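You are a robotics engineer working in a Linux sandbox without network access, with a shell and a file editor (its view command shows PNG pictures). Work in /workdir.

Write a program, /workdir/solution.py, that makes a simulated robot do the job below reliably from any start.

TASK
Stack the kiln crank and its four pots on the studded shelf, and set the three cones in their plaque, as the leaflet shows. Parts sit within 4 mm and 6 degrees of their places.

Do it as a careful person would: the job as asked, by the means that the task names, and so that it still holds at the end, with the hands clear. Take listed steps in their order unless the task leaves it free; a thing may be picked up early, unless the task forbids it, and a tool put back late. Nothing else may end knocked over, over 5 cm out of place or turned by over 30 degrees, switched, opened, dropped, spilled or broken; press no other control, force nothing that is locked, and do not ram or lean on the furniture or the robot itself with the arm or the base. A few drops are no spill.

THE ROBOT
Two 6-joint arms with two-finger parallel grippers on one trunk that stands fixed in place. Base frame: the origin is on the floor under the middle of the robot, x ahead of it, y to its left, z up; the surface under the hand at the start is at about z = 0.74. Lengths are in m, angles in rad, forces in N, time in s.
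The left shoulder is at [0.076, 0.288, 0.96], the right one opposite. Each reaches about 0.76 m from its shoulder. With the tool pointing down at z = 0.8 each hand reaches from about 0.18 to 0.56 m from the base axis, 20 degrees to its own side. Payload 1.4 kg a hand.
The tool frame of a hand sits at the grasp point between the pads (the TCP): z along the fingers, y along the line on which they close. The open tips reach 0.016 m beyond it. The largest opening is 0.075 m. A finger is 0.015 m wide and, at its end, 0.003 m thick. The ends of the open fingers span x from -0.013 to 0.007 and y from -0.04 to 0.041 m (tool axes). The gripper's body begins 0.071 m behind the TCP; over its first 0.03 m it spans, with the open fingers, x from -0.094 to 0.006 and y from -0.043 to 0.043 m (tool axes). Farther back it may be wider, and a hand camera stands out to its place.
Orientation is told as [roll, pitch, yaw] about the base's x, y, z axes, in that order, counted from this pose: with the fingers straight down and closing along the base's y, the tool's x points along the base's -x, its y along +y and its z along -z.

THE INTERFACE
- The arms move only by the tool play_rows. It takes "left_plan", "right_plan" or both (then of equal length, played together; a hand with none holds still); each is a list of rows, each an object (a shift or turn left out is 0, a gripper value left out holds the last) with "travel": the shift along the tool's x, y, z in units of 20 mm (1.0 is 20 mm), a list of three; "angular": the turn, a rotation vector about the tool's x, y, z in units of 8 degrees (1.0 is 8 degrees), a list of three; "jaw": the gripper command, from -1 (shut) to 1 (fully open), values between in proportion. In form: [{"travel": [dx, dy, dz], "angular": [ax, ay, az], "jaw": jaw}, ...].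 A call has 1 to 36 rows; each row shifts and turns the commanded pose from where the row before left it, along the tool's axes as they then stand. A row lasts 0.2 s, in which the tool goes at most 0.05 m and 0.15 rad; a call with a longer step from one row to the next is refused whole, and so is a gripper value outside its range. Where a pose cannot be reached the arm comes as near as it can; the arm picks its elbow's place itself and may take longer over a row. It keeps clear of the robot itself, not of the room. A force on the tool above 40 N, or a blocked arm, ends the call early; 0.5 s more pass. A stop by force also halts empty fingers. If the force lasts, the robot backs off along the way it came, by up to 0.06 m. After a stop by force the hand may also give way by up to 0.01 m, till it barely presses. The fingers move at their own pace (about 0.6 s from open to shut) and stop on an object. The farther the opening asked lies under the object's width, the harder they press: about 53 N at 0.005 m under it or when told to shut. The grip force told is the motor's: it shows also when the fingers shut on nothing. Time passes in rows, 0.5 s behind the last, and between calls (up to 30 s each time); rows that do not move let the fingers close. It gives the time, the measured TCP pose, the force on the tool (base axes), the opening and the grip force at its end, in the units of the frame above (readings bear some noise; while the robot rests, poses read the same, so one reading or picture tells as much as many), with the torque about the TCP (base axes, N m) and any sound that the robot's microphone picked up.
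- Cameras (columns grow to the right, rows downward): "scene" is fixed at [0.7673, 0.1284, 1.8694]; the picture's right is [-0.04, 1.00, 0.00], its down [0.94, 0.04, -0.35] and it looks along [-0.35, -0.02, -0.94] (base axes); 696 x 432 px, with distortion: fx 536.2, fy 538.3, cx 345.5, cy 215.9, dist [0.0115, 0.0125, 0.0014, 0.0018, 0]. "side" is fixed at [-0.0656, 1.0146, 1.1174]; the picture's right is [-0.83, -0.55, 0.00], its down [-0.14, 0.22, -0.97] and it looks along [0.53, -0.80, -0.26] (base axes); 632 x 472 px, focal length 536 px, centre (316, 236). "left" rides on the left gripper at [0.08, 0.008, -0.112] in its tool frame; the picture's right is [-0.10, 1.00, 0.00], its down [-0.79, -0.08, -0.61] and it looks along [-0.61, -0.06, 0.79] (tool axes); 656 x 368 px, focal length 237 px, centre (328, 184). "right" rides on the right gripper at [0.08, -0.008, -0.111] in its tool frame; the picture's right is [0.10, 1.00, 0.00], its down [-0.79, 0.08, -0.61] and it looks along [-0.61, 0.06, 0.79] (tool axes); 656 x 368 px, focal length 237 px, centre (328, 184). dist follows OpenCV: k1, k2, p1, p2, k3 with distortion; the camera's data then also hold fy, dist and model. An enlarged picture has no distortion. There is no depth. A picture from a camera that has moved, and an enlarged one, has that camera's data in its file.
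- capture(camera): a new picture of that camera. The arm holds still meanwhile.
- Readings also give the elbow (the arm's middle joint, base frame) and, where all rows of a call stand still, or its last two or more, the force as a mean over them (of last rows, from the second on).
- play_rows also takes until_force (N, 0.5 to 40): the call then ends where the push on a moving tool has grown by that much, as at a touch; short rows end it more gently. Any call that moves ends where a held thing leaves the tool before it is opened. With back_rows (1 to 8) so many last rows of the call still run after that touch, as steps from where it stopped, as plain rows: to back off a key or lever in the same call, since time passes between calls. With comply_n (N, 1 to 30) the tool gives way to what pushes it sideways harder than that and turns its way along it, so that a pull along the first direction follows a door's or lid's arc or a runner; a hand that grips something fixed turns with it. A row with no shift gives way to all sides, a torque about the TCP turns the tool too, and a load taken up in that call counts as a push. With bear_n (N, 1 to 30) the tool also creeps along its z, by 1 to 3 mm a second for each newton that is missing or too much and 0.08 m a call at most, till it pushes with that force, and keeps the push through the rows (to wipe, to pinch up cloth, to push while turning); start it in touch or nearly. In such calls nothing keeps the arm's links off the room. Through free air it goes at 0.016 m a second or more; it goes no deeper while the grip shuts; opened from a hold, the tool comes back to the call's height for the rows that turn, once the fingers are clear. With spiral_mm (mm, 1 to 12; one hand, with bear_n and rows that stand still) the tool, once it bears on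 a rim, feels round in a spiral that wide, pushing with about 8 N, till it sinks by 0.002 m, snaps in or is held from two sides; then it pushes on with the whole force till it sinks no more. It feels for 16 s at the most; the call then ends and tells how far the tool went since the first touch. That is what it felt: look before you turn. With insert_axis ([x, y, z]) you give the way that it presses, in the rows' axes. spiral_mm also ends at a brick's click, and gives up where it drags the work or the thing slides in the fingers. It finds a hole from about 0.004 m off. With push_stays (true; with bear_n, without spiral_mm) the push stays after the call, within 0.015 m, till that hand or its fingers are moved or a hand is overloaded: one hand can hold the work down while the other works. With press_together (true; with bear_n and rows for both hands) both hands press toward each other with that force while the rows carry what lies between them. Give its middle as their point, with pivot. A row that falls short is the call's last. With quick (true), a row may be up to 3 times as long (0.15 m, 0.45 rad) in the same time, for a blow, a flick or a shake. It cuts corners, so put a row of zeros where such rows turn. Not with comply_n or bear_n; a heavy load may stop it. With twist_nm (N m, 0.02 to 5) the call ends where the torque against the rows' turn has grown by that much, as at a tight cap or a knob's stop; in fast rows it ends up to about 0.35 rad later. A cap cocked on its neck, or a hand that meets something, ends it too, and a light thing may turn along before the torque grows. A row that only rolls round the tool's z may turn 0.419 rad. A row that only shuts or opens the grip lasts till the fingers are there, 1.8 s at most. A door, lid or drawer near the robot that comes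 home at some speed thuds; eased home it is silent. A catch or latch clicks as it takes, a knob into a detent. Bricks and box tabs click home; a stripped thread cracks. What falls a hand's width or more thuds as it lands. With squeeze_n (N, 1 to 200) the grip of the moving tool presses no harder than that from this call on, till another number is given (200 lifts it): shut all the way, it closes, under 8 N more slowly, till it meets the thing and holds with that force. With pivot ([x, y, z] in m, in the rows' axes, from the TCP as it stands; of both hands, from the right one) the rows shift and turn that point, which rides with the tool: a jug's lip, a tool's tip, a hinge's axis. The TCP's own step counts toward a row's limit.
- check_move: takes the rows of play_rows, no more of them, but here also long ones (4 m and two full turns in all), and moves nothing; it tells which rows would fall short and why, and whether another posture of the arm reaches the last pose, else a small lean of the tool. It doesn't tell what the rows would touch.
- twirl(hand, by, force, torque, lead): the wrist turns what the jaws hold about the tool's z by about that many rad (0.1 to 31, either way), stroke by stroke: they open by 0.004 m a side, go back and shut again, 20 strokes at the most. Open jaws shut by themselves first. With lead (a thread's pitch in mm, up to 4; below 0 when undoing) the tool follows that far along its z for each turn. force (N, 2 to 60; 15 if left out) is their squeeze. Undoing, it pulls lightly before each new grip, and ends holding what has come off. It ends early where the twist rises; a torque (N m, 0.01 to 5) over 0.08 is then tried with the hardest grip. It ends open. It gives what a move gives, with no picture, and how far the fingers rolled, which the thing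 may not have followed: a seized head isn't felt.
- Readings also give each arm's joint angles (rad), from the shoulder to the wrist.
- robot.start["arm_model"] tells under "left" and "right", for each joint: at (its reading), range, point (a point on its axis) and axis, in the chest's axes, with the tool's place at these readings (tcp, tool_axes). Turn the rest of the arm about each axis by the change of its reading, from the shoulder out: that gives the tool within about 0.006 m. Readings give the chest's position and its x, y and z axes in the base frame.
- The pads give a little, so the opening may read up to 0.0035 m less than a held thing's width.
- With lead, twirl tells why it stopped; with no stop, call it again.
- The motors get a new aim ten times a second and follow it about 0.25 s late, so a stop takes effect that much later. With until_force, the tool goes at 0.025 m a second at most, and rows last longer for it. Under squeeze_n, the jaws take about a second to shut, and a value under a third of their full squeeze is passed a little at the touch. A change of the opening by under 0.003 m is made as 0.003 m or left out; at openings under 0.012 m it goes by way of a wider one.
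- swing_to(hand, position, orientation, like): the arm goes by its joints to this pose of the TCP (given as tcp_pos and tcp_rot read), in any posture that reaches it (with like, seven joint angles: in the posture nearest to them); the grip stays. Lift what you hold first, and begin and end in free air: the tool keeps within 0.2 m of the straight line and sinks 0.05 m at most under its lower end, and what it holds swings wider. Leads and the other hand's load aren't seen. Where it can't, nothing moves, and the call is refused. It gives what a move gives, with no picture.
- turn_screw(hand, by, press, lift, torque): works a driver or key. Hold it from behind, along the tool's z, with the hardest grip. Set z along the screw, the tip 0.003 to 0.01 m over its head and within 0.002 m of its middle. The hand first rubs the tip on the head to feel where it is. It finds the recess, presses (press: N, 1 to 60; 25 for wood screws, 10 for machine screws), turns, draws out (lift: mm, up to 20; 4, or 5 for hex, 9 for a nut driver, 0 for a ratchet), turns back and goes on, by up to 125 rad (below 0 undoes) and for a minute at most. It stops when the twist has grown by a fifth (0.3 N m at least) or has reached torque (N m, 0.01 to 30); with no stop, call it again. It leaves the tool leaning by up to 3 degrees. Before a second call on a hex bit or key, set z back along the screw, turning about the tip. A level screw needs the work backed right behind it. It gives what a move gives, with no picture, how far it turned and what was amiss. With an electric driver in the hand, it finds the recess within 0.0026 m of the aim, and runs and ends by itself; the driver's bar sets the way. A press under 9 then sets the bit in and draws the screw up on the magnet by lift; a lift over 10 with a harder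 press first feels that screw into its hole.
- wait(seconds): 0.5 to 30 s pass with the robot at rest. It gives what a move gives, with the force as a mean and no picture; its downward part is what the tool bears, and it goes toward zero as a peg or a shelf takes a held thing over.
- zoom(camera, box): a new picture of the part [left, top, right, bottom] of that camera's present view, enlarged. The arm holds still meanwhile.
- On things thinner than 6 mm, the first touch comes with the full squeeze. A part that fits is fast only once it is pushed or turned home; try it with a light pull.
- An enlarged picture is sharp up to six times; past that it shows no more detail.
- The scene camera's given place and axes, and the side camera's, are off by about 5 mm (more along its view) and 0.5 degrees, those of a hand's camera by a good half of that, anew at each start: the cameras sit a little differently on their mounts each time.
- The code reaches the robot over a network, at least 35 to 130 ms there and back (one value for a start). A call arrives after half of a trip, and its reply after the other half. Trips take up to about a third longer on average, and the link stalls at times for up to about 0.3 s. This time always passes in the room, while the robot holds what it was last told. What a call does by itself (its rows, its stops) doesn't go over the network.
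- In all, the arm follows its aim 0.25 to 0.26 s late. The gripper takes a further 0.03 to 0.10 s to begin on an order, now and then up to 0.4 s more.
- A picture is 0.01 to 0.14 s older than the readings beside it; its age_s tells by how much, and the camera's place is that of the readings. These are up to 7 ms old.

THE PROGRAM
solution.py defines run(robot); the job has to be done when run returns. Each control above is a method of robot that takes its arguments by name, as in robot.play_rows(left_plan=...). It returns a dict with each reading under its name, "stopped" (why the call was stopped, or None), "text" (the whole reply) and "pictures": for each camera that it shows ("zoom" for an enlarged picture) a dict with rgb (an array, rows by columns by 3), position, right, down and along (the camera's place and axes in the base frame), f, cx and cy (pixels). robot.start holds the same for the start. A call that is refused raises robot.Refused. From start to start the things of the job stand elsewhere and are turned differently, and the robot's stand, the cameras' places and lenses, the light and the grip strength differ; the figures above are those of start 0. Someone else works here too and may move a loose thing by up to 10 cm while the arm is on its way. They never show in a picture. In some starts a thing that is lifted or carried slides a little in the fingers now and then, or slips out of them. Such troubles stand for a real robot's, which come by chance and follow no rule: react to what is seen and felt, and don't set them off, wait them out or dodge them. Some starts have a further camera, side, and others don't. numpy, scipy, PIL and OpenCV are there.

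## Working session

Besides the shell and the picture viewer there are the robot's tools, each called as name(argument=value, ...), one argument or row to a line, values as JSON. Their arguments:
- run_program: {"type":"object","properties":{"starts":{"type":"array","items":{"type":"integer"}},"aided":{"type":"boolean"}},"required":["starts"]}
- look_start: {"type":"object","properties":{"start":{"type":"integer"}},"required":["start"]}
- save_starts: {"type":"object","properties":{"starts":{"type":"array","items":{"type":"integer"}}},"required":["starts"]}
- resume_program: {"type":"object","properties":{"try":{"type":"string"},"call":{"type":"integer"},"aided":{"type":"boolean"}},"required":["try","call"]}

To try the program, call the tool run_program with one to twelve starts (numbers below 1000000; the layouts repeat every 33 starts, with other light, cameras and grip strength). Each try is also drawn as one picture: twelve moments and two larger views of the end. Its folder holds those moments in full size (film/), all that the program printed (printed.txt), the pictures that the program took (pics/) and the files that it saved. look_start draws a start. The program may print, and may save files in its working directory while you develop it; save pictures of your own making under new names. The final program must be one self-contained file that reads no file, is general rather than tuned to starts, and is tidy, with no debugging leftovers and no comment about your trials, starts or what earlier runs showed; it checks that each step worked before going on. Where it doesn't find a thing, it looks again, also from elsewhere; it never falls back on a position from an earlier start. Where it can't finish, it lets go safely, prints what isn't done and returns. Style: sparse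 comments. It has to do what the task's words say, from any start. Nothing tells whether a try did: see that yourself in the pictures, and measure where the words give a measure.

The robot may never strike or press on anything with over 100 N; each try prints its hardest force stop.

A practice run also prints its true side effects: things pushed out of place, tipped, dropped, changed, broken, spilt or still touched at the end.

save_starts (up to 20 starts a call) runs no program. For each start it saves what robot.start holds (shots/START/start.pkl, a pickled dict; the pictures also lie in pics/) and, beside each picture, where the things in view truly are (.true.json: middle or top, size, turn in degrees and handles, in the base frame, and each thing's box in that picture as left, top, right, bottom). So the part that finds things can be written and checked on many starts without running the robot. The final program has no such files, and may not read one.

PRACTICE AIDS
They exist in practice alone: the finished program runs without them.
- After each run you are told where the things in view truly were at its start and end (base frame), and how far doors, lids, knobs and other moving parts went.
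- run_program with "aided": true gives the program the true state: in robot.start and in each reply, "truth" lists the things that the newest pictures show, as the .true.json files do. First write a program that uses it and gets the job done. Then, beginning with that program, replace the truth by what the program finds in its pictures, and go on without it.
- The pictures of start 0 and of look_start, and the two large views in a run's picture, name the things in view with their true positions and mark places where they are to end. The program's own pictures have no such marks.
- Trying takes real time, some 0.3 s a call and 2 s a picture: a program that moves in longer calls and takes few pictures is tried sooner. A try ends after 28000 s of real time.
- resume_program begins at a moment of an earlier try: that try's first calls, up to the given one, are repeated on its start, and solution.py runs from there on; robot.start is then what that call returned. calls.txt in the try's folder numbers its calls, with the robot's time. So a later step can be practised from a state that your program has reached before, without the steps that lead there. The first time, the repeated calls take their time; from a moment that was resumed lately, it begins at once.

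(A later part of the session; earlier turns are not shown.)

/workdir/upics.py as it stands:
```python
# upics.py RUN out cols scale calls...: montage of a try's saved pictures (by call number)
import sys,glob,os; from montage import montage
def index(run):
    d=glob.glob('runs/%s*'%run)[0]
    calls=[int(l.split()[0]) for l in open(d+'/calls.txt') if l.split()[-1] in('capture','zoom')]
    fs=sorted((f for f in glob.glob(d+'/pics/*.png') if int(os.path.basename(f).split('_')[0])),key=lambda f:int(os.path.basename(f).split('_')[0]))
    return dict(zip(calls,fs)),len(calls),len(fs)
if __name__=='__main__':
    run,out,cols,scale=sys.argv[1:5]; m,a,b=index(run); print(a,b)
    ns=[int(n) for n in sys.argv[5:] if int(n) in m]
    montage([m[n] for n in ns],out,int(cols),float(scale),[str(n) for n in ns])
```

```bash
cd /workdir && python upics.py 041_start217 tmp/a.png 3 0.75 207 208 212 223 227 228 231 244 245 247 248 252 && sed -n 1,400p src/job.py
```

```text
247 247
from sight import *
from contextlib import suppress

GUIDES = {'tall': 0.0082, 'short': 0.0084, 'setter': PEG, **dict.fromkeys(CONES, 0.0159 - SOCKET)}
LEVELS = (('blue', 'tall', 0.07), ('pink', 'short', 0.04), ('green', 'short', 0.04))
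PLAQUE_AT, EASED = (0, -0.1025, SHELF_TOP), 5
GROPES = (0, -0.0017, 0.0017, 0, -0.0033, 0.0033)  # aims along the line of sight for a part that catches


def sits(body, goal, slack):
    """Whether a body stands in a place."""
    off = body.p - goal.p
    turn = wrap(body.yaw - goal.yaw, PERIODS[body.kind]) if body.kind in PERIODS else 0
    return math.hypot(*off[:2]) < slack and abs(off[2]) < 0.002 and body.lean < 0.08 and abs(turn) < 25 * slack


def leaflet(room, studs, skip):
    """The leaflet's places up to its first unfinished level, each with the part that fills it or None."""
    shelf, steps = room.one('shelf'), []
    if shelf is None:
        return [(Body('shelf', SHAPES['shelf'], TABLE * UP), None)]

    def step(kind, places, R):
        goals = [Body(kind, SHAPES[kind], p, R) for p in places]
        there = [(b, 0.01 if room.over(b, skip) else 0.006) for b in room.all(kind) if b not in skip]
        parts = [next((b for b, slack in there if sits(b, g, slack)), None) for g in goals]
        steps.extend(zip(goals, parts))
        return all(parts) and parts

    z, hub, pegs = SHELF_TOP, shelf.p, shelf.at(studs)
    for pot, pillar, height in LEVELS:
        potted = step(pot, [toward((hub + shelf.p) / 2, shelf.at(z * UP), 0)], shelf.R)
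        pillars = step(pillar, [toward(p, shelf.at(s + z * UP), 0.0006) for p, s in zip(pegs, studs)], shelf.R)
        if not (potted and pillars):
            return steps
        z, pegs = z + height, np.array([b.at(height * UP) for b in pillars])
        turn = sum(np.cross(s, shelf.local(p))[2] for p, s in zip(pegs, studs)) / (3 * RING ** 2)
        setter = step('setter', [toward(pegs.mean(0), shelf.at(z * UP), 0.0004)], shelf.R @ rz(turn))
        if not setter:
            return steps
        z, hub = z + PLATE, setter[0].p
    if step('yellow', [toward((hub + shelf.p) / 2, shelf.at(z * UP), 0)], shelf.R):
        for plaque in step('plaque', [shelf.at(PLAQUE_AT)], shelf.R) or ():
            for kind, at in zip(CONES, SOCKETS['plaque']):
                step(kind, [plaque.at(at)], plaque.R)
    return steps


class Job:
    def __init__(self, robot):
        self.arms = [Arm(robot, hand) for hand in SIDE]
        self.sight = Sight(robot, self.arms)
        self.room = self.sight.room
        self.robot, self.busy, self.move, self.studs = robot, self.arms[0], None, None
        self.rests, self.unfound, self.shunned, self.placed = {}, {}, [], []
        self.amiss, self.shaken = set(), set()

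    def other(self, arm):
        return self.arms[arm is self.arms[0]]

    def park(self, arm):
        """Takes an arm aside, out of the scene camera's way."""
        if arm not in self.rests:
            eye = self.sight.eye.p
            rays = lifted(spots_in(self.room.area, 0.03), TABLE) - eye
            rays /= np.linalg.norm(rays, axis=1)[:, None]

            def shade(q):
                balls = arm.balls(q[None], OPEN)[1][0, 2 * len(PADS) - 3:]
                off = balls[:, :3] - eye
                near = (off ** 2).sum(1) - (rays @ off.T) ** 2 < (balls[:, 3] + 0.015) ** 2
                return near.any(1).mean() + 0.015 * np.linalg.norm(q - arm.q) + 0.1 * arm.pose(q)[0][0]

            self.rests[arm] = sorted((q for q in arm.havens() if q[0] * SIDE[arm.hand] > 0.3), key=shade)
        for q in self.rests[arm]:
            if np.abs(q - arm.q).max() < 0.06:
                return
            clear = self.room.sweep_gaps(arm, [q], arm.width, None)[1][0] > 0.019
            path = clear and self.room.route(arm, q, self.other(arm), arm.width)
            if path:
                return arm.follow(path)
        raise Trouble(f'the {arm.hand} arm has no way out')

    def travel(self, arm, q):
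        """Moves an arm to a posture if there is a free way."""
        self.park(self.other(arm))
        path = self.room.route(arm, q, self.other(arm), arm.width)
        if path:
            self.busy = arm
            arm.follow(path)
        return bool(path)

    def spread(self, arm, width):
        """Brings the empty fingers to an opening, at a place where nothing is in their way."""
        former = arm.width
        for q in [arm.q] + arm.detours(arm.q) + arm.havens():
            clear = self.room.sweep_gaps(arm, [q] * 5, np.linspace(width, former, 5), None)[1].min() > 0.005
            if clear and (q is arm.q or self.travel(arm, q)):
                arm.grip(width)
                if abs(arm.width - width) < 0.004:
                    return
                arm.grip(former)
                break
        raise Trouble(f'the {arm.hand} fingers are not free')

    def go(self, arm, q, width=None):
        """Brings an arm to a posture, and its empty fingers to an opening."""
        self.park(self.other(arm))
        self.busy = arm
        if width is not None:
            now, then = self.room.sweep_gaps(arm, [q, q], [arm.width, width], None)[1]
            if width < arm.width - 0.002 or now < min(then - 0.002, 0.003):
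                self.spread(arm, width)
        if not self.travel(arm, q):
            raise Trouble(f'the {arm.hand} arm has no free way')
        if width is not None and width > arm.width + 0.002:
            arm.grip(width)

    def peer(self, arm, spots, weights):
        """Looks at points from a good place; returns the fit and how well each point was seen."""
        for q, seen in self.sight.vantages(arm, spots, weights)[:6]:
            if self.travel(arm, q):
                return self.sight.look(arm), seen
        return None, np.zeros(len(spots))

    def begin(self):
        """Maps the table and lets each arm find itself in that map."""
        sight, room = self.sight, self.room
        for arm in self.arms[::-1]:
            self.park(arm)
        sight.survey()
        spots = lifted(spots_in(room.area, 0.03), TABLE + 0.02)
        unseen = np.ones(len(spots))
        for arm in self.arms:
            sight.find_mount(arm)
            good = 0
            for _ in range(7):
                known = np.exp(-(cdist(spots, [b.p for b in room.bodies] + [[9, 9, 9]]) / 0.06) ** 2).sum(1)
                fit, seen = self.peer(arm, spots, unseen * (0.3 + np.minimum(known, 2)))
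                unseen *= 1 - (0.8 if fit else 0.4) * seen
                if fit:
                    sight.scan(fit.views[0], list(sight.missing()), blockers=fit.riders)
                    good += 1
                if good == 3:
                    break
            else:
                raise Trouble(f'the {arm.hand} camera shows nothing known')
        room.furnish(room.corner, np.mean([arm.x[PART['base']][:3] for arm in self.arms], 0))

    def review(self):
        """Looks for what is missing, and for what is not where it was."""
        sight, room = self.sight, self.room
        spots = lifted(spots_in(room.area, 0.025), TABLE + 0.02)
        unseen, against = np.ones(len(spots)), {}
        for attempt in range(12):
            if not sight.missing():
                sight.lost = []
            if not sight.suspects and sight.missing() in ({}, self.unfound):
                return
            suspects = list(sight.suspects)
            if attempt == 0:
                camera, fit = self.busy.hand, sight.look(self.busy)
            elif attempt == 1:
                for arm in (self.busy, self.other(self.busy)):
                    self.park(arm)
                camera, fit = 'scene', sight.overview()
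            else:
                hints = [b.p + 0.02 * UP for b in suspects]
                pts = np.vstack([spots] + hints)
                near = np.exp(-(cdist(spots, hints + [b.p for b in sight.lost] + [[9, 9, 9]]) / 0.12) ** 2).sum(1)
                weights = np.r_[unseen * (0.05 + near), [40] * len(hints)]
                arm = max((a for a in self.arms if a.held is None),
                          key=lambda a: weights @ np.exp(-(cdist(pts, [arm_root(a.hand)])[:, 0] / 0.4) ** 2))
                camera, (fit, seen) = arm.hand, self.peer(arm, pts, weights)
                unseen *= 1 - 0.8 * seen[:len(spots)]
            if fit:
                for body in suspects if attempt or fit.support()[0] > 0.4 else ():
                    share, count = fit.support([body])
                    against[body] = against.get(body, 0) + count * (count > 15 and share < 0.4)
                    if body in sight.suspects and against[body] > 65:
                        sight.lose(body)
                guesses = sight.lost + [goal for goal, part in self.steps() if part is None]
                sight.hunt(camera, fit.views[0], fit.riders, guesses if attempt else [])
        sight.suspects.clear()
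        self.unfound = sight.missing()

    def check(self, arm, focus, target=None):
        """A close look that has to agree with the map."""
        fit = self.sight.look(arm, focus, target) or self.sight.look(arm, focus, target)
        if fit is None:
            raise Trouble(f'the {arm.hand} camera does not show what was expected')
        for body in self.sight.suspects:
            if np.linalg.norm(body.p - arm.tool()[0]) < 0.1 + body.shape.radius:
                raise Trouble(f'the {body.kind} is not where it was')
        return fit

    def pick(self, move):
        take, body, planned = move.take, move.body, move.body.copy()
        arm, grasp, up = take.arm, take.grasp, rise_for(body) * UP
        p, R = take.tool_at(body)
        self.go(arm, arm.joints(p + up, R), grasp.openings[0])

        def sight_on():
            body.doubt = standing_doubt(body, 0.002, 0.03)
            self.check(arm, [body], body)
            if np.linalg.norm(body.p - planned.p) > 0.005 or np.linalg.norm(log(body.R @ planned.R.T)) > 0.2:
                raise Trouble(f'the {body.kind} has shifted')
            return take.tool_at(body)

        p, R = sight_on()
        arm.shift(p + 0.7 * up, R)
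        arm.settle(p + 0.7 * up, R, 0.002, 0.005)
        arm.shift(p + 0.005 * UP, R)
        p, R = sight_on()
        arm.settle(p, R, 0.0012, 0.0012)
        arm.grip(0, grasp.squeeze)
        if abs(arm.width - grasp.width + 0.001) > 0.004:
            found = arm.width
            arm.grip(grasp.openings[0])
            raise Trouble(f'the fingers closed to {found:.3f} m on the {body.kind}')
        arm.hold(body)
        arm.centre(rz(take.spin) @ grasp.point, take.R[:, 1])
        arm.bearing = True
        self.amiss.discard(body)
        arm.shift(arm.tool()[0] + up, R)
        self.check(arm, [body])

    def place(self, give, seat):
        arm, body, load, planned = give.arm, give.arm.held, give.arm.load, seat().p
        guide, aside = GUIDES.get(body.kind, 0.0) * (body.kind in CONES or not grounded(seat())), np.zeros(3)
        on_pegs = guide > 0 and body.kind == 'setter'

        def over(height, trim=0.0):
            goal = seat()
            return arm.tool_for(goal.p + height * UP + aside + trim, goal.R @ rz(give.spin))

        def miss():
            return body.p - seat().p - aside

        def sight_on():
            for near in self.room.all(*SOCKETS, *CONES) if body.kind in CONES else ():
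                near.doubt = np.maximum(near.doubt, standing_doubt(near, 0.001, 0.01))
            self.check(arm, [body, seat()])
            if np.linalg.norm(arm.load[0] - load[0]) > 0.005 or np.linalg.norm(log(arm.load[1] @ load[1].T)) > 0.1:
                raise Trouble(f'the {body.kind} has slid in the fingers')
            if np.linalg.norm(seat().p - planned) > 0.008:
                raise Trouble(f'the place for the {body.kind} has shifted')

        def sink(height, trim=0.0):
            arm.shift(*over(height, trim), pace=0.15, gain=0)

        def lower(attempt):
            for depth, lag in ((0.009, 0.006),) if on_pegs else ((0.004, 0.0035), (0.006, 0.0035)) if guide else ():
                sink(guide - depth)
                if miss()[2] > guide - depth + lag and (attempt < 3 or body.kind not in PILLARS):
                    return
            sink(0)
            for depth in (0.001, 0.002) if guide or body.kind in PILLARS else ():
                if miss()[2] > 0.0009:
                    sink(-depth)
            if body.kind not in PILLARS + CONES:
                arm.bearing = False  # the hand would spring up if it let go of a weight
                sink(-0.002 if guide else -0.0007)
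            trim = np.zeros(3)
            for _ in range(4 * on_pegs):  # pillars that are pushed aslant would rock once the setter is let go
                if math.hypot(*miss()[:2]) < 0.0007:
                    break
                trim -= 0.8 * miss() * [1, 1, 0]
                sink(-0.002, trim)
            if on_pegs:
                arm.pause(1)

        def leeway(attempt):
            """How far over its place and how far beside it the part may be let go."""
            if not guide:
                return 0.007 if attempt else 0.002, 0.0015 + 0.0004 * attempt
            if on_pegs:
                return min(0.0012 + 0.0004 * attempt, 0.0025), 0.001 + 0.0001 * attempt
            return 0.005 if body.kind in CONES else 0.002, 0.01

        self.go(arm, arm.joints(*over(RISE)))
        sight_on()
        hover, jams = guide + (0.006 if body.kind == 'plaque' else 0.003), 0
        for attempt in range(6):
            aside = unit((body.p - arm.eye().p) * [1, 1, 0]) * GROPES[jams] * (not on_pegs)
            arm.shift(*over(hover + 0.006))
            sight_on()
            loaded = arm.droop
            rest = arm.settle(*over(hover), 0.0007 if body.kind in CONES else 0.001, 0.0015, arm.load[0])[2]
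            if rest < -0.009:
                arm.droop = loaded
                raise Trouble(f'something holds the {body.kind} up')
            loaded = arm.droop if rest > -0.0025 else loaded
            lower(attempt)
            high, wide = leeway(attempt)
            if miss()[2] < high and math.hypot(*miss()[:2]) < wide:
                break
            jams += guide > 0
            arm.droop, arm.bearing = loaded, True
        else:
            raise Trouble(f'the {body.kind} does not go home')
        if on_pegs:
            arm.grip(0, EASED)  # it sinks flat in a loose grip; let go with a jolt, it would shake the stack apart
        body.p[2], body.R = seat().p[2], levelled(body)
        arm.release(give.grasp.openings[1])
        body.doubt = standing_doubt(body, 0.0015, 0.02)
        self.placed.append(body)
        p, R = arm.tool()
        arm.shift(p + RISE * UP, R)
        self.check(arm, [body], body)

    def steps(self):
        shelf = self.room.one('shelf')
        if shelf is not None and self.studs is None:
            self.studs = sorted(STUDS, key=lambda s: -shelf.at(s)[0])
        return leaflet(self.room, self.studs, [*self.sight.carried(), *self.amiss])

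    def loose(self):
        """The placed parts that no peg or socket holds, each with whether it seems well within its tolerance."""
        found = {}
        for goal, part in self.steps():
            if part is not None and part.kind in (*POTS, 'plaque'):
                hemmed = (part not in self.placed[-1:]) + (len(self.room.over(part)) > 1)
                slack = 0.002 + 0.0004 * self.placed.count(part) + 0.0006 * hemmed
                found[part] = sits(part, goal, min(slack, 0.0036))
        return found

    def inspect(self, part):
        """Measures a placed part from close by; one that two looks find off its place is marked to be set anew."""
        spots, against = part.at(part.shape.corners * [1.1, 1.1, 0.95] + 0.002 * UP), 0

        def lookouts():
            if np.linalg.norm(self.busy.tool()[0] - part.p) < 0.12:
                yield self.busy
            found = [(seen.mean(), arm, q) for arm in self.arms
                     for q, seen in self.sight.vantages(arm, spots, np.ones(len(spots)))]
            for _, arm, q in sorted(found, key=lambda f: -f[0])[:12:3]:
                if self.travel(arm, q):
                    yield arm

        for arm in lookouts():
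            part.doubt = standing_doubt(part, 0.002, 0.03)
            fit = self.sight.look(arm, [part], part)
            share, count = fit.support([part]) if fit else (0, 0)
            if count > 60:
                if share > 0.5 and self.loose().get(part):
                    return
                against += 1
                if against == 2:
                    return self.amiss.add(part)

    def refuges(self, body, near):
        """Places on the table near a point for the held part, turned as it was to be set down or as it was taken."""
        def far(spots):
            return 3 * np.linalg.norm(spots - near, axis=1)

        ends = [self.move.goal, self.move.origin]
        for like in sorted(ends if self.move.setbacks < 2 else ends[::-1], key=grounded, reverse=True):
            yield from free_spots(self.room, body, far, levelled(like))

    def deliver(self, arm, index):
        """Sets the held part in its place in the leaflet, or else on the table to be taken anew, as after a long slide."""
        body, move, goal = arm.held, self.move, self.steps()[index][0]
        grasp = move.take.grasp.as_held(arm.load)
        poor = np.linalg.norm(grasp.p - move.take.p) > 0.012
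        poor &= 2 * np.linalg.norm(body.p - move.origin.p) < np.linalg.norm(body.p - move.goal.p)
        home = move.goal if grounded(move.goal) and not poor else move.origin

        def seat():
            now = self.steps()
            if len(now) <= index:
                raise Trouble('the stack has come apart')
            return now[index][0]

        def options():
            if home is move.origin and goal.kind == body.kind and move.setbacks < 3 and not poor:
                yield seat
            for spot in self.refuges(body, home.at(body.shape.height / 2 * UP)):
                yield lambda: self.room.socketed(spot)

        for option in options():
            for give in stances(self.room, arm, option(), [grasp], RISE, [body], True, 0.0).values():
                if option is seat and body.kind in ('setter', 'yellow'):
                    self.shaken.update(b for b in self.loose() if body.kind == 'yellow' or not self.room.over(b, [body]))
                return self.place(give, option)
        raise Trouble(f'there is no place for the {body.kind}')

    def advance(self):
        """Takes or sets one part toward the leaflet's next open place; returns False when there is none."""
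        room, shelf = self.room, self.room.one('shelf')
        if shelf is None:
            raise Trouble('the shelf was not found')
        holder = next((arm for arm in self.arms if arm.held is not None), None)
        for part, good in self.loose().items() if holder is None else ():
            if not good or part in self.shaken:
                self.shaken.discard(part)
                self.inspect(part)
        steps = self.steps()
        index = next((k for k, (_, part) in enumerate(steps) if part is None), None)
        if index is None:
```

View /workdir/tmp/a.png

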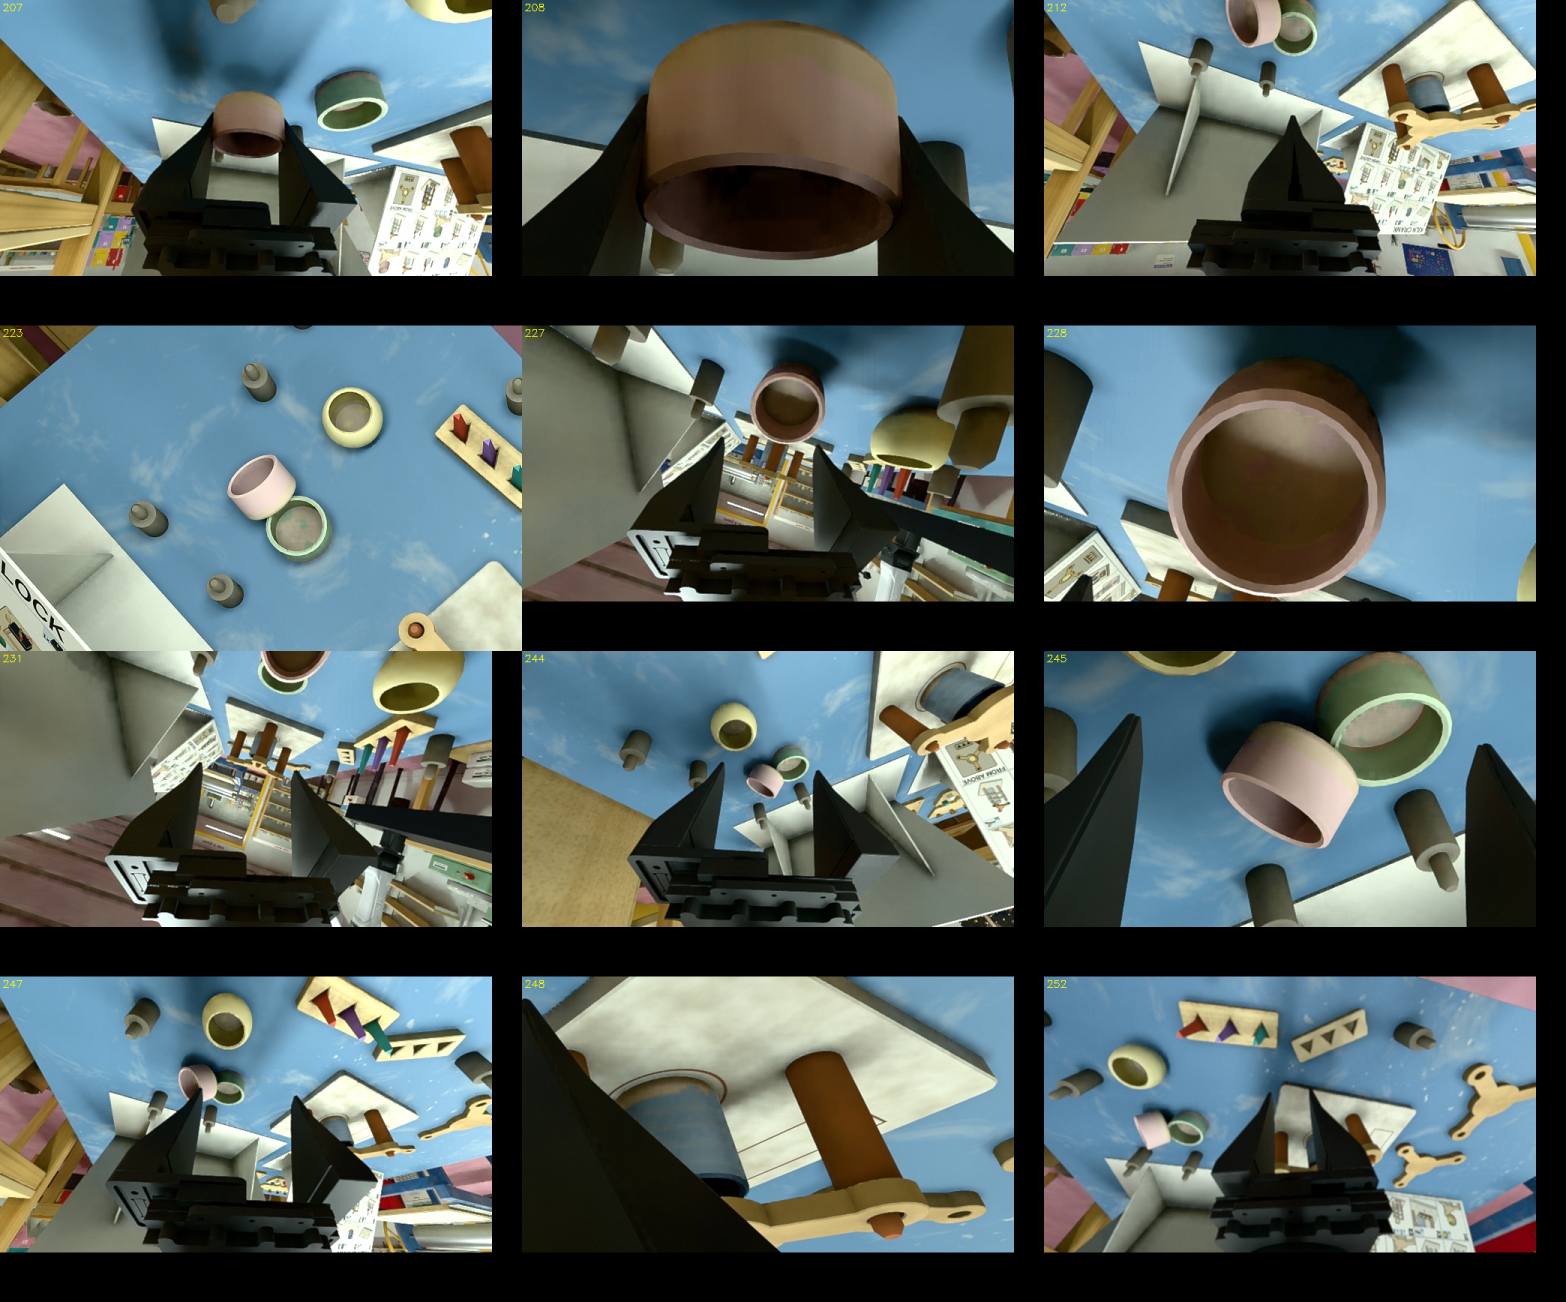

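```bash
cd /workdir && sed -n 400,560p src/job.py; cat src/sight.py
```

```text
        if index is None:
            return False
        if holder:
            self.deliver(holder, index)
            return True
        goal, seated = steps[index][0], [part for _, part in steps]
        strays = [b for b in room.over(shelf) if b not in seated and b.kind not in ('plaque', *CONES)]
        top = max(strays, key=lambda b: b.p[2], default=None)
        fallen = [b for b in room.all(*FALLEN_GRASPS) if b.lean > FALLEN]
        bodies = [b for b in room.all(goal.kind) if b not in seated + fallen and not (b in self.amiss and room.over(b))]
        cones = [cone for b in room.all(goal.kind) for cone in room.cones_in(b)]
        aside = cones or [top] * (top not in [None] + bodies + fallen) + fallen
        self.move = next(filter(None, (plan_aside(room, self.arms, b) for b in aside)), None)
        if self.move is None and bodies and not cones:
            self.move = plan_move(room, self.arms, bodies, goal, self.shunned, self.placed)
        if self.move is None:
            self.placed, self.amiss = [*self.amiss, *self.placed], set()
            raise Trouble(f'no arm can bring a {goal.kind} part to its place')
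        self.pick(self.move)
        return True

    def recover(self):
        """After a setback: finds out what the hands hold, and lifts the busy one clear."""
        reply, self.unfound = self.robot.wait(seconds=1.5), {}
        for arm in self.arms:
            arm.read(reply)
            if arm.held is not None and arm.width < EMPTY:
                self.sight.lose(arm.held)
                arm.held = None
        if self.move is not None:
            self.move.setbacks += 1
            self.shunned = self.shunned[-3:] + [self.move.take]
        arm = self.busy
        p, R = arm.tool()
        for height in (0.08, 0.06, 0.04, 0.025) if p[2] < TABLE + 0.26 else ():
            path = arm.rough_joints(p + np.linspace(0, height, 7)[:, None] * UP, R)
            if within(path, 0.02).all():
                gaps = self.room.sweep_gaps(arm, path, arm.width, self.other(arm))[1]
                if gaps.min() > min(gaps[0] - 0.002, 0.002):
                    return arm.shift(p + height * UP, R)

    def confirm(self):
        """A last look from above, with the hands clear."""
        for arm in (self.busy, self.other(self.busy)):
            self.park(arm)
        self.sight.overview()
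        self.review()
        return self.unfinished() is None

    def unfinished(self):
        """The kind of the first part that is not in its place."""
        return next((goal.kind for goal, part in self.steps() if part is None), None)

    def work(self):
        """Goes on till the job is done, or till setbacks pile up with no headway."""
        begun, troubled, setbacks, furthest = False, False, 0, 0
        for _ in range(160):
            try:
                if troubled:
                    troubled = False
                    self.recover()
                if not begun:
                    self.begin()
                    begun = True
                self.review()
                if not self.advance() and self.confirm():
                    return
                seated = sum(part is not None for _, part in self.steps())
                setbacks, furthest = setbacks * (seated <= furthest), max(furthest, seated)
            except Trouble as trouble:
                print('Setback:', trouble)
                troubled, setbacks = True, setbacks + 1
                if setbacks > 10:
                    return

    def let_go(self, arm):
        """Leaves what a hand still holds on the nearest clear spot, or else on whatever lies below."""
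        body = arm.held
        grasp = self.move.take.grasp.as_held(arm.load)
        for spot in self.refuges(body, body.p):
            for give in stances(self.room, arm, spot, [grasp], RISE, [body], True, 0.0).values():
                with suppress(Trouble):
                    self.place(give, lambda: self.room.socketed(spot))
                if arm.held is None:
                    return
        with suppress(Trouble):
            p, R = arm.tool()
            arm.shift(p - (lowest(body) - TABLE) * UP, R, pace=0.15, until_force=6)
        arm.release(grasp.openings[0])

    def finish(self):
        """Empties the hands and takes them clear."""
        for arm in (self.busy, self.other(self.busy)):
            with suppress(Trouble):
                if arm.held is not None:
                    self.let_go(arm)
            with suppress(Trouble):
                self.park(arm)


def run(robot):
    job = Job(robot)
    job.work()
    job.finish()
    kind = job.unfinished()
    print(f'Not done: the {kind} part is not in its place, nor what follows it in the leaflet.' if kind else 'Done.')
from plan import *
from itertools import permutations, product

SURE = 0.55
FLOOR = doubt_of(0.0004, 0.0003, 0.004, 0.004)
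PLAY = np.array([0.0012, 0.0006, 0.0004, 0.008, 0.008, 0.025])  # how a held part may lie off its grip
CONE_PLAY = np.array([0.0003, 0.0015, 0.0004, 0.015, 0.04, 0.008])
SLIDES = grid((0.032, 0.001), 0, 0, 0, 0, (0.45, 0.03))
ROLLS = grid((0.006, 0.001), 0, (0.003, 0.001), 0, (0.36, 0.04), (0.09, 0.03))
FAR_SLIDES = grid((0.03, 0.0015), (0.012, 0.002), 0, 0, 0, (0.9, 0.05))
LOST = 0.015
UPRIGHT = (0.0, np.eye(3))
RESTS = {
    'setter': [UPRIGHT],
    'plaque': [UPRIGHT, (0.015, FLAT), (0.015, FLAT.T), (0.0159, OVER)],
    **{k: [UPRIGHT, (SHAPES[k].radius, FLAT)] for k in PILLARS},
    **{k: [UPRIGHT, (SHAPES[k].radius, FLAT), (SHAPES[k].height, OVER)] for k in POTS},
    **dict.fromkeys(CONES, [UPRIGHT, (0.0043, rx(-math.pi / 2 - 0.04))]),
}


def zoom_box(lens, middle, times):
    """The box of an enlarged picture round a pixel."""
    size = lens[2]
    half = size / times / 2
    middle = np.clip(middle, half, size - half)
    return [int(round(v)) for v in np.r_[middle - half, middle + half]]


def pixels_in(lens, eye, pts):
    c = (pts - eye.p) @ eye.R
    return lens[1] + lens[0] * c[..., :2] / np.maximum(c[..., 2:], 1e-3)


def toward(p, ideal, reach):
    """A point moved a little toward where it would ideally be."""
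    off = (ideal - p) * [1, 1, 0]
    return np.r_[(p + off * min(1, reach / (np.linalg.norm(off) + 1e-9)))[:2], ideal[2]]


def blur_of(root):
    """The doubt of a camera's direction."""
    return np.linalg.norm(root[3:], axis=1).max()


def grip_twists(arm):
    """Twists of the held body: shifts downward, outward and across the pads, and turns about those ways."""
    p, R = arm.tool()
    out = unit(np.cross(R[:, 1], UP))
    ways = np.c_[np.cross(R[:, 1], out), out, R[:, 1]]
    return np.block([[ways, np.cross(ways.T, arm.held.p - p).T], [np.zeros((3, 3)), ways]])


class Sight:
    """Keeps the room's bodies and the arms' faults in step with the cameras."""

    def __init__(self, robot, arms):
        self.robot, self.arms, self.scene = robot, arms, robot.start['pictures']['scene']
        self.eye = eye_of(self.scene)
        self.room = Room(find_corner(View(self.scene, self.eye)))
        self.lenses = {'scene': lens_of(self.scene), **{arm.hand: arm.lens for arm in arms}}
        self.suspects, self.refound, self.lost = set(), set(), []

    def picture(self, camera, box=None):
        if box is None:
            return self.robot.capture(camera=camera)['pictures'][camera]
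        return self.robot.zoom(camera=camera, box=box)['pictures']['zoom']

    def steady_picture(self, arm):
        """A picture from a hand's camera, taken once the arm has stopped creeping."""
        for _ in range(3):
            picture, (p, R) = self.picture(arm.hand), fk(arm.hand, arm.q)
            if np.linalg.norm(p + R @ arm.camera[0] - picture['position']) < 0.002:
                break
            arm.pause(1)
        return picture

    def mosaic(self):
        """The table in the scene camera, pieced together from enlarged pictures."""
        lens, area = self.lenses['scene'], self.room.area + [-0.03, 0.03]
        spots = spots_in(area, 0.02)
        uv = pixels_in(lens, self.eye, np.vstack([lifted(spots, TABLE), lifted(spots, TABLE + 0.09)]))
        uv = uv[((uv > 0) & (uv < lens[2])).all(1)]
        times = float(np.clip((self.eye.p[2] - TABLE) / lens[0] / 0.0009, 1.5, 6))
        low, span, tile = uv.min(0), np.ptp(uv, axis=0), lens[2] / times * 0.9
        f, centre = lens[0] * times, (lens[1] - low) * times
        rgb = np.zeros((int(span[1] * times), int(span[0] * times), 3), np.uint8)
        for cell in np.unique((uv - low) // tile, axis=0):
            part = self.picture('scene', zoom_box(lens, low + (cell + 0.5) * tile, times))
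            k = f / part['f']
            M = np.c_[k * np.eye(2), centre - 0.5 - k * (np.array([part['cx'], part['cy']]) - 0.5)]
            cv2.warpAffine(np.ascontiguousarray(part['rgb'][:, :, :3]), M, rgb.shape[1::-1], rgb, cv2.INTER_LINEAR,
                           cv2.BORDER_TRANSPARENT)
        return View({'rgb': rgb, 'f': f, 'cx': centre[0], 'cy': centre[1]}, self.eye)

    def survey(self):
        """The first map, from the scene camera."""
        view = self.mosaic()
        for kinds, least in ((('shelf', 'setter'), 0.35), (COUNTS, SURE)):
            self.room.bodies = []
            self.scan(view, kinds, least)
            loose = {b: spread_of(standing_doubt(b, 0.02, 0.05)) for b in self.room.bodies}
            Fit([view], self.room.bodies, loose, spread_of(doubt_of(0.002, 0.012, 0.008, 0.002))).settle()
        self.room.furnish(find_corner(view), np.zeros(3))

    def carried(self):
        return [arm.held for arm in self.arms]

    def missing(self):
        counts = {**COUNTS, **dict.fromkeys(CONES, 1)}
        return {kind: n - len(self.room.all(kind)) for kind, n in counts.items() if n > len(self.room.all(kind))}

    def admit(self, body):
        body.doubt = standing_doubt(body, 0.002, 0.03)
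        self.room.bodies.append(body)

    def suspect(self, bodies):
        """Marks bodies as maybe gone; one with a stack on it cannot be."""
        self.suspects.update(b for b in bodies if b.kind in SOCKETS or not self.room.over(b, self.carried()))

    def lose(self, body):
        for gone in [body] + self.room.cones_in(body, self.carried()):
            self.room.bodies.remove(gone)
            self.suspects.discard(gone)
            self.lost.append(gone)

    def overview(self):
        """The scene camera's view, lined up with the map; marks the bodies that it doesn't show."""
        view, bodies = self.mosaic(), self.room.bodies
        fit = Fit([view], bodies, {b: spread_of(b.doubt) for b in bodies}, spread_of(doubt_of(0.002, 0.004, 0.003, 0.002)))
        fit.settle()
        self.suspect(b for b in bodies for share, count in [fit.support([b])] if share < 0.25 and count > 20)
        return fit

    def close_up(self, camera, view, body):
        """An enlarged view of a body, from where another view was taken."""
        lens = self.lenses[camera]
        uv = pixels_in(lens, view.eye, body.at(body.shape.corners))
        times = float(np.clip((lens[2] / (1.8 * np.ptp(uv, axis=0) + 16)).min(), 1.6, 5))
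        return View(self.picture(camera, zoom_box(lens, (uv.min(0) + uv.max(0)) / 2, times)), view.eye, view.table_tint())

    def sightings(self, view, kind, others, count, near=None):
        """Sightings of a kind in any way that it can rest, on the table or on the stack; best first, as (score, body)."""
        room, found = self.room, []
        levels = [(b.p[2] + top, b.p[:2, None] + [-r, r])
                  for base, top, r in (('shelf', SHELF_TOP, 0.15), ('setter', PLATE, 0.06)) for b in room.all(base)]
        for (z, area), (height, R) in product([(TABLE, room.area)] + levels, RESTS[kind]):
            area = area if near is None else np.clip(near[:2, None] + [-0.11, 0.11], area[:, :1], area[:, 1:])
            found += search(view, kind, area, others, count, Body(kind, SHAPES[kind], (z + height) * UP, R))
        return sorted((f for f in found if room.bears(f[1])), key=lambda f: -f[0])

    def hunt(self, camera, view, blockers, guesses):
        """Adds the missing bodies that a view shows, at a guess or anywhere, if an enlarged picture bears them out."""
        self.scan(view, [kind for kind in self.missing() if kind in ('shelf', 'rack', *CONES)], blockers=blockers)
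        for kind, count in self.missing().items():
            others = self.room.bodies + list(blockers)
            likely = [b.copy() for b in guesses if b.kind == kind and self.room.bears(b) and not clashes(b, others)]
            leads = [(judge(view, b, others, 0.004), b) for b in likely]
            leads += self.sightings(view, kind, others, count)[:count + 2] if kind in RESTS else []
            for score, lead in leads:
                others = self.room.bodies + list(blockers)
                if score > SURE - 0.1 and kind in self.missing() and not clashes(lead, others):
                    close = self.close_up(camera, view, lead)
                    rivals = self.sightings(close, kind, others, 1, lead.p) if kind in RESTS else []
                    score, body = max([(judge(close, lead, others, 0.003), lead)] + rivals, key=lambda f: f[0])
                    if score > SURE:
                        self.admit(body)
                        self.refound.add(body)

    def scan(self, view, kinds, least=SURE, blockers=()):
        """Adds the missing bodies of these kinds that a view shows."""
        room = self.room
        for kind in kinds:
            count = self.missing().get(kind, 0)
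            if count and kind not in CONES:
                for score, body in search(view, kind, room.area, room.bodies + list(blockers), count)[:count]:
                    if score > least:
                        self.admit(body)
        for holder in room.all(*SOCKETS) if set(kinds) & {*CONES, *SOCKETS} else ():
            self.scan_cones(view, holder, blockers)

    def scan_cones(self, view, holder, blockers):
        """Tells the cones in a holder by colour, and which way round a rack stands."""
        room, kinds, options = self.room, [k for k in CONES if k in self.missing()], []
        unsure = holder.kind == 'rack' and not room.cones_in(holder)
        for turn in (0, math.pi)[:1 + unsure] if kinds and holder.lean < 0.1 else ():
            turned = holder.copy(R=holder.R @ rz(turn))
            free = room.free_sockets(turned)
            order = max(permutations(free + [None] * (len(kinds) - len(free)), len(kinds)), key=lambda ps: sum(
                likeness(view, k, p + PROBES[k]).mean() for k, p in zip(kinds, ps) if p is not None))
            cones = [Body(k, SHAPES[k], p, turned.R) for k, p in zip(kinds, order) if p is not None]
            scores = [judge(view, b, room.bodies + cones + list(blockers), 0.003, 0.1) for b in cones]
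            options.append((sum(scores), turned.R, [b for b, score in zip(cones, scores) if score > 0.4]))
        _, R, cones = max(options, key=lambda o: o[0], default=(0, None, []))
        for body in cones:
            holder.R = R
            self.admit(room.socketed(body))

    def find_mount(self, arm):
        """Learns how the hand camera sits from the fingers' edges."""
        eye = Eye(*arm.lens_pose())
        view = View(self.picture(arm.hand, zoom_box(arm.lens, arm.lens[1], 2)), eye)
        eye.p = eye.p + UP
        root = np.diag(SIZES[PART['mount']])
        fit = Fit([view], [Body('fingers', make_finger_edges(arm.width), UP)], {}, root, gap=2)
        fit.sweep(eye, grid((0.01, 0.001), (0.007, 0.001), (0.01, 0.001), 0, 0, 0), 4)
        if fit.settle((6, 5, 4, 3, 2, 2)).support()[0] < 0.4:
            return False
        arm.learn(np.eye(len(arm.x))[PART['mount']], root, fit.twist(eye), fit.covariance(eye))
        return True

    def align(self, arm, view, root):
        """Fits the map and what the hand holds to a view from the hand's camera."""
        arm.carry()
        eye, held, (p, R) = view.eye, arm.held, arm.tool()
        riders = [Body('gripper', make_gripper(arm.width), p, R)]
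        bodies = [b for b in self.room.bodies if np.linalg.norm(b.p - eye.p) < 0.55]
        loose = {b: spread_of(b.doubt) for b in bodies}
        if held is not None:
            loose[held] = grip_twists(arm) * (CONE_PLAY if held.kind in CONES else PLAY)
            riders.append(held)
        fit = Fit([view], bodies, loose, root, riders[:1], riders, gap=3)
        if held is not None:
            fit.anchor(held, p + R @ arm.gripped[0], R @ arm.gripped[1])
        if blur_of(root) > LOST:
            fit.sweep(eye, grid(0, 0, 0, *[(0.12, 0.02)] * 3), 6)
            fit.sweep(eye, grid(*[(0.024, 0.012)] * 2, (0.012, 0.012), *[(0.04, 0.02)] * 3), 5)
        if blur_of(root) > 0.006:
            fit.sweep(eye, grid(*[(0.006, 0.006)] * 3, *[(0.03, 0.01)] * 3), 3)
        return fit.settle((6, 5, 4, 3, 2))

    def chase(self, fit, body, cones, wanted):
        """Tries a standing body, with the cones in it, a little way off if it is wanted or fits badly."""
        share, count = fit.support([body])
        turn = (0.3, min(0.1, 0.0015 / body.shape.radius)) if body.doubt[5] else 0
        twists = grid(*[(0.026 if body.kind in POTS else 0.012, 0.0012)] * 2, 0, 0, 0, turn)
        if wanted:
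            fit.leap(body, twists, 0.06, along=cones)
        elif share < 0.45 and count > 30:
            fit.leap(body, twists, 0.25 if count > 60 else 0.4, spread_of(standing_doubt(body, 0.002, 0.03)), cones)

    def flip(self, fit, holder, cones, wanted):
        """Tries a holder on the table the other way round, with each of its cones in its own socket."""
        share, count = fit.support(cones)
        if holder.lean < 0.1 and grounded(holder) and (share < 0.8 if wanted else share < 0.6 and count > 25):
            shifts = {holder: np.zeros(3), **dict.fromkeys(cones, holder.R @ [0, -0.004, 0])}
            misfit = 1 - fit.support(shifts)[0]
            fit.attempt({b: np.r_[shift, math.pi * UP] for b, shift in shifts.items()}, max(0.3 * misfit, 0.04))

    def upend(self, fit, body):
        """Tries a round part that may have fallen the other end up."""
        return fit.attempt({body: np.r_[barrel(body.kind) * body.R[:, 2], math.pi * body.R[:, 1]]}, 0.05)

    def follow_slide(self, fit, arm):
        """Tries the held part at other places in the fingers; returns whether it lies at one."""
        held, (p, R), ways = arm.held, arm.tool(), grip_twists(arm)
        slid = fit.leap(held, SLIDES @ ways.T, 0.1)
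        if held.kind == 'plaque':
            slid |= fit.leap(held, ROLLS @ ways.T, 0.1)
        if fit.support([held])[0] < 0.6:
            slid |= fit.leap(held, FAR_SLIDES @ ways.T, 0.2)
        if held in self.refound and held.kind in POTS + PILLARS:
            slid |= self.upend(fit, held)
        if held.kind in CONES and fit.support([held])[0] < 0.82:
            slid |= fit.attempt({held: np.r_[2 * R[:, 1] * ((p - held.p) @ R[:, 1]), math.pi * held.R[:, 2]]}, 0.1)
        return slid

    def look(self, arm, focus=(), target=None):
        """Corrects the arm, what it holds and the bodies in view from its camera; a focus is also seen enlarged."""
        picture, held = self.steady_picture(arm), arm.held
        eye, root, J = arm.expect()
        cones = {b: self.room.cones_in(b, [held]) for b in self.room.bodies if b is not held}
        seated = sum(cones.values(), [])
        fit = self.align(arm, View(picture, eye), root)
        standing = [b for b in fit.bodies if b is not held]
        near = [b for b in standing if b not in seated and np.linalg.norm(b.p - eye.p) < 0.28 and blur_of(root) < LOST]
        for body in near:
            self.chase(fit, body, cones[body], target in (body, *cones[body]))
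        if focus:
            uv = pixels_in(arm.lens, eye, np.vstack([b.at(b.shape.corners) for b in focus]))
            times = float(np.clip((arm.lens[2] / (np.ptp(uv, axis=0) + 16)).min(), 1.6, 4))
            box = zoom_box(arm.lens, (uv.min(0) + uv.max(0)) / 2, times)
            fit.views.append(View(self.picture(arm.hand, box), eye))
            fit.again((6, 4, 3, 2))
        for body in (b for b in near if b.kind in SOCKETS):
            self.flip(fit, body, cones[body], target in (body, *cones[body]))
        if target in self.refound and (target.kind in POTS or target.kind in PILLARS and target.lean > FALLEN):
            self.upend(fit, target)
        slid = held is not None and self.follow_slide(fit, arm)
        astray = [b for b in standing for share, count in [fit.support([b])]
                  if share < 0.35 and count > 30 and np.linalg.norm(b.p - eye.p) < 0.4]
        if astray:
            fit.without(astray)
        share, count = fit.support([b for b in standing if b not in astray])
        proven = share >= 0.5 and count >= 60 * (1 + len(astray))
        if not proven and (blur_of(root) > LOST or len(astray) > 2 or (count >= 60 and share < 0.45)):
            fit.undo()
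            self.suspect(astray if blur_of(root) < LOST else ())
            return None
        arm.learn(J, root, fit.twist(eye), fit.covariance(eye))
        if held is not None:
            arm.hold(held, slid)
        self.suspect(astray)
        for body in standing:
            share, count = fit.support([body])
            if share > 0.55 and count > 15:
                self.suspects.discard(body)
                body.doubt = np.maximum(np.sqrt(np.diag(fit.covariance(body))), FLOOR) * (body.doubt > 0)
        for cone in seated:  # it has little play in its socket
            home = self.room.socketed(cone)
            turn = wrap(cone.yaw - home.yaw, PERIODS[cone.kind])
            cone.p, cone.R = toward(home.p, cone.p, 0.0005), rz(cone.yaw - turn + np.clip(turn, -0.03, 0.03))
        return fit

    def vantages(self, arm, spots, weights):
        """Postures from which the hand camera sees most of these points, best first, with what each one sees."""
        az, r, z, tilt, roll = (a.ravel() for a in np.meshgrid(
            np.arange(-1.4, 1.5, 0.2), (0.16, 0.23, 0.3, 0.38, 0.46), (0.88, 0.94, 1.01), (-0.3, 0, 0.3), (-0.9, 0, 0.9)))
        R = rz(az) @ ry(-tilt) @ rz(roll) @ R0
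        p = arm_root(arm.hand) * [1, 1, 0] + np.c_[r * np.cos(az), r * np.sin(az), z]
        q = arm.rough_joints(p, R)
        usable = within(q, 0.1)
        p, R, q = p[usable], R[usable], q[usable]
        at, axes = arm.lens_pose()
        c = (spots - (p + R @ at)[:, None]) @ (R @ axes)
        uv = arm.lens[1] + arm.lens[0] * c[..., :2] / np.maximum(c[..., 2:], 1e-3)
        far = np.linalg.norm(c, axis=2)
        seen = ((uv > 25) & (uv < arm.lens[2] - 25)).all(2) * np.clip((0.55 - far) / 0.25, 0, 1)
        found, blocks = [], [b for b in self.room.bodies if b.p[2] > TABLE + 0.01]
        best = np.argsort(-seen @ weights)[:120]
        best = best[self.room.sweep_gaps(arm, q[best], arm.width, None)[1] > 0.018][:25] if len(best) else best
        for k in best:
            gripper = Body('gripper', make_gripper(arm.width), p[k], R[k])
            found.append((q[k], seen[k] * ~hidden(Eye(p[k] + R[k] @ at, R[k] @ axes), spots, blocks + [gripper])))
        return sorted(found, key=lambda f: -f[1] @ weights)
```

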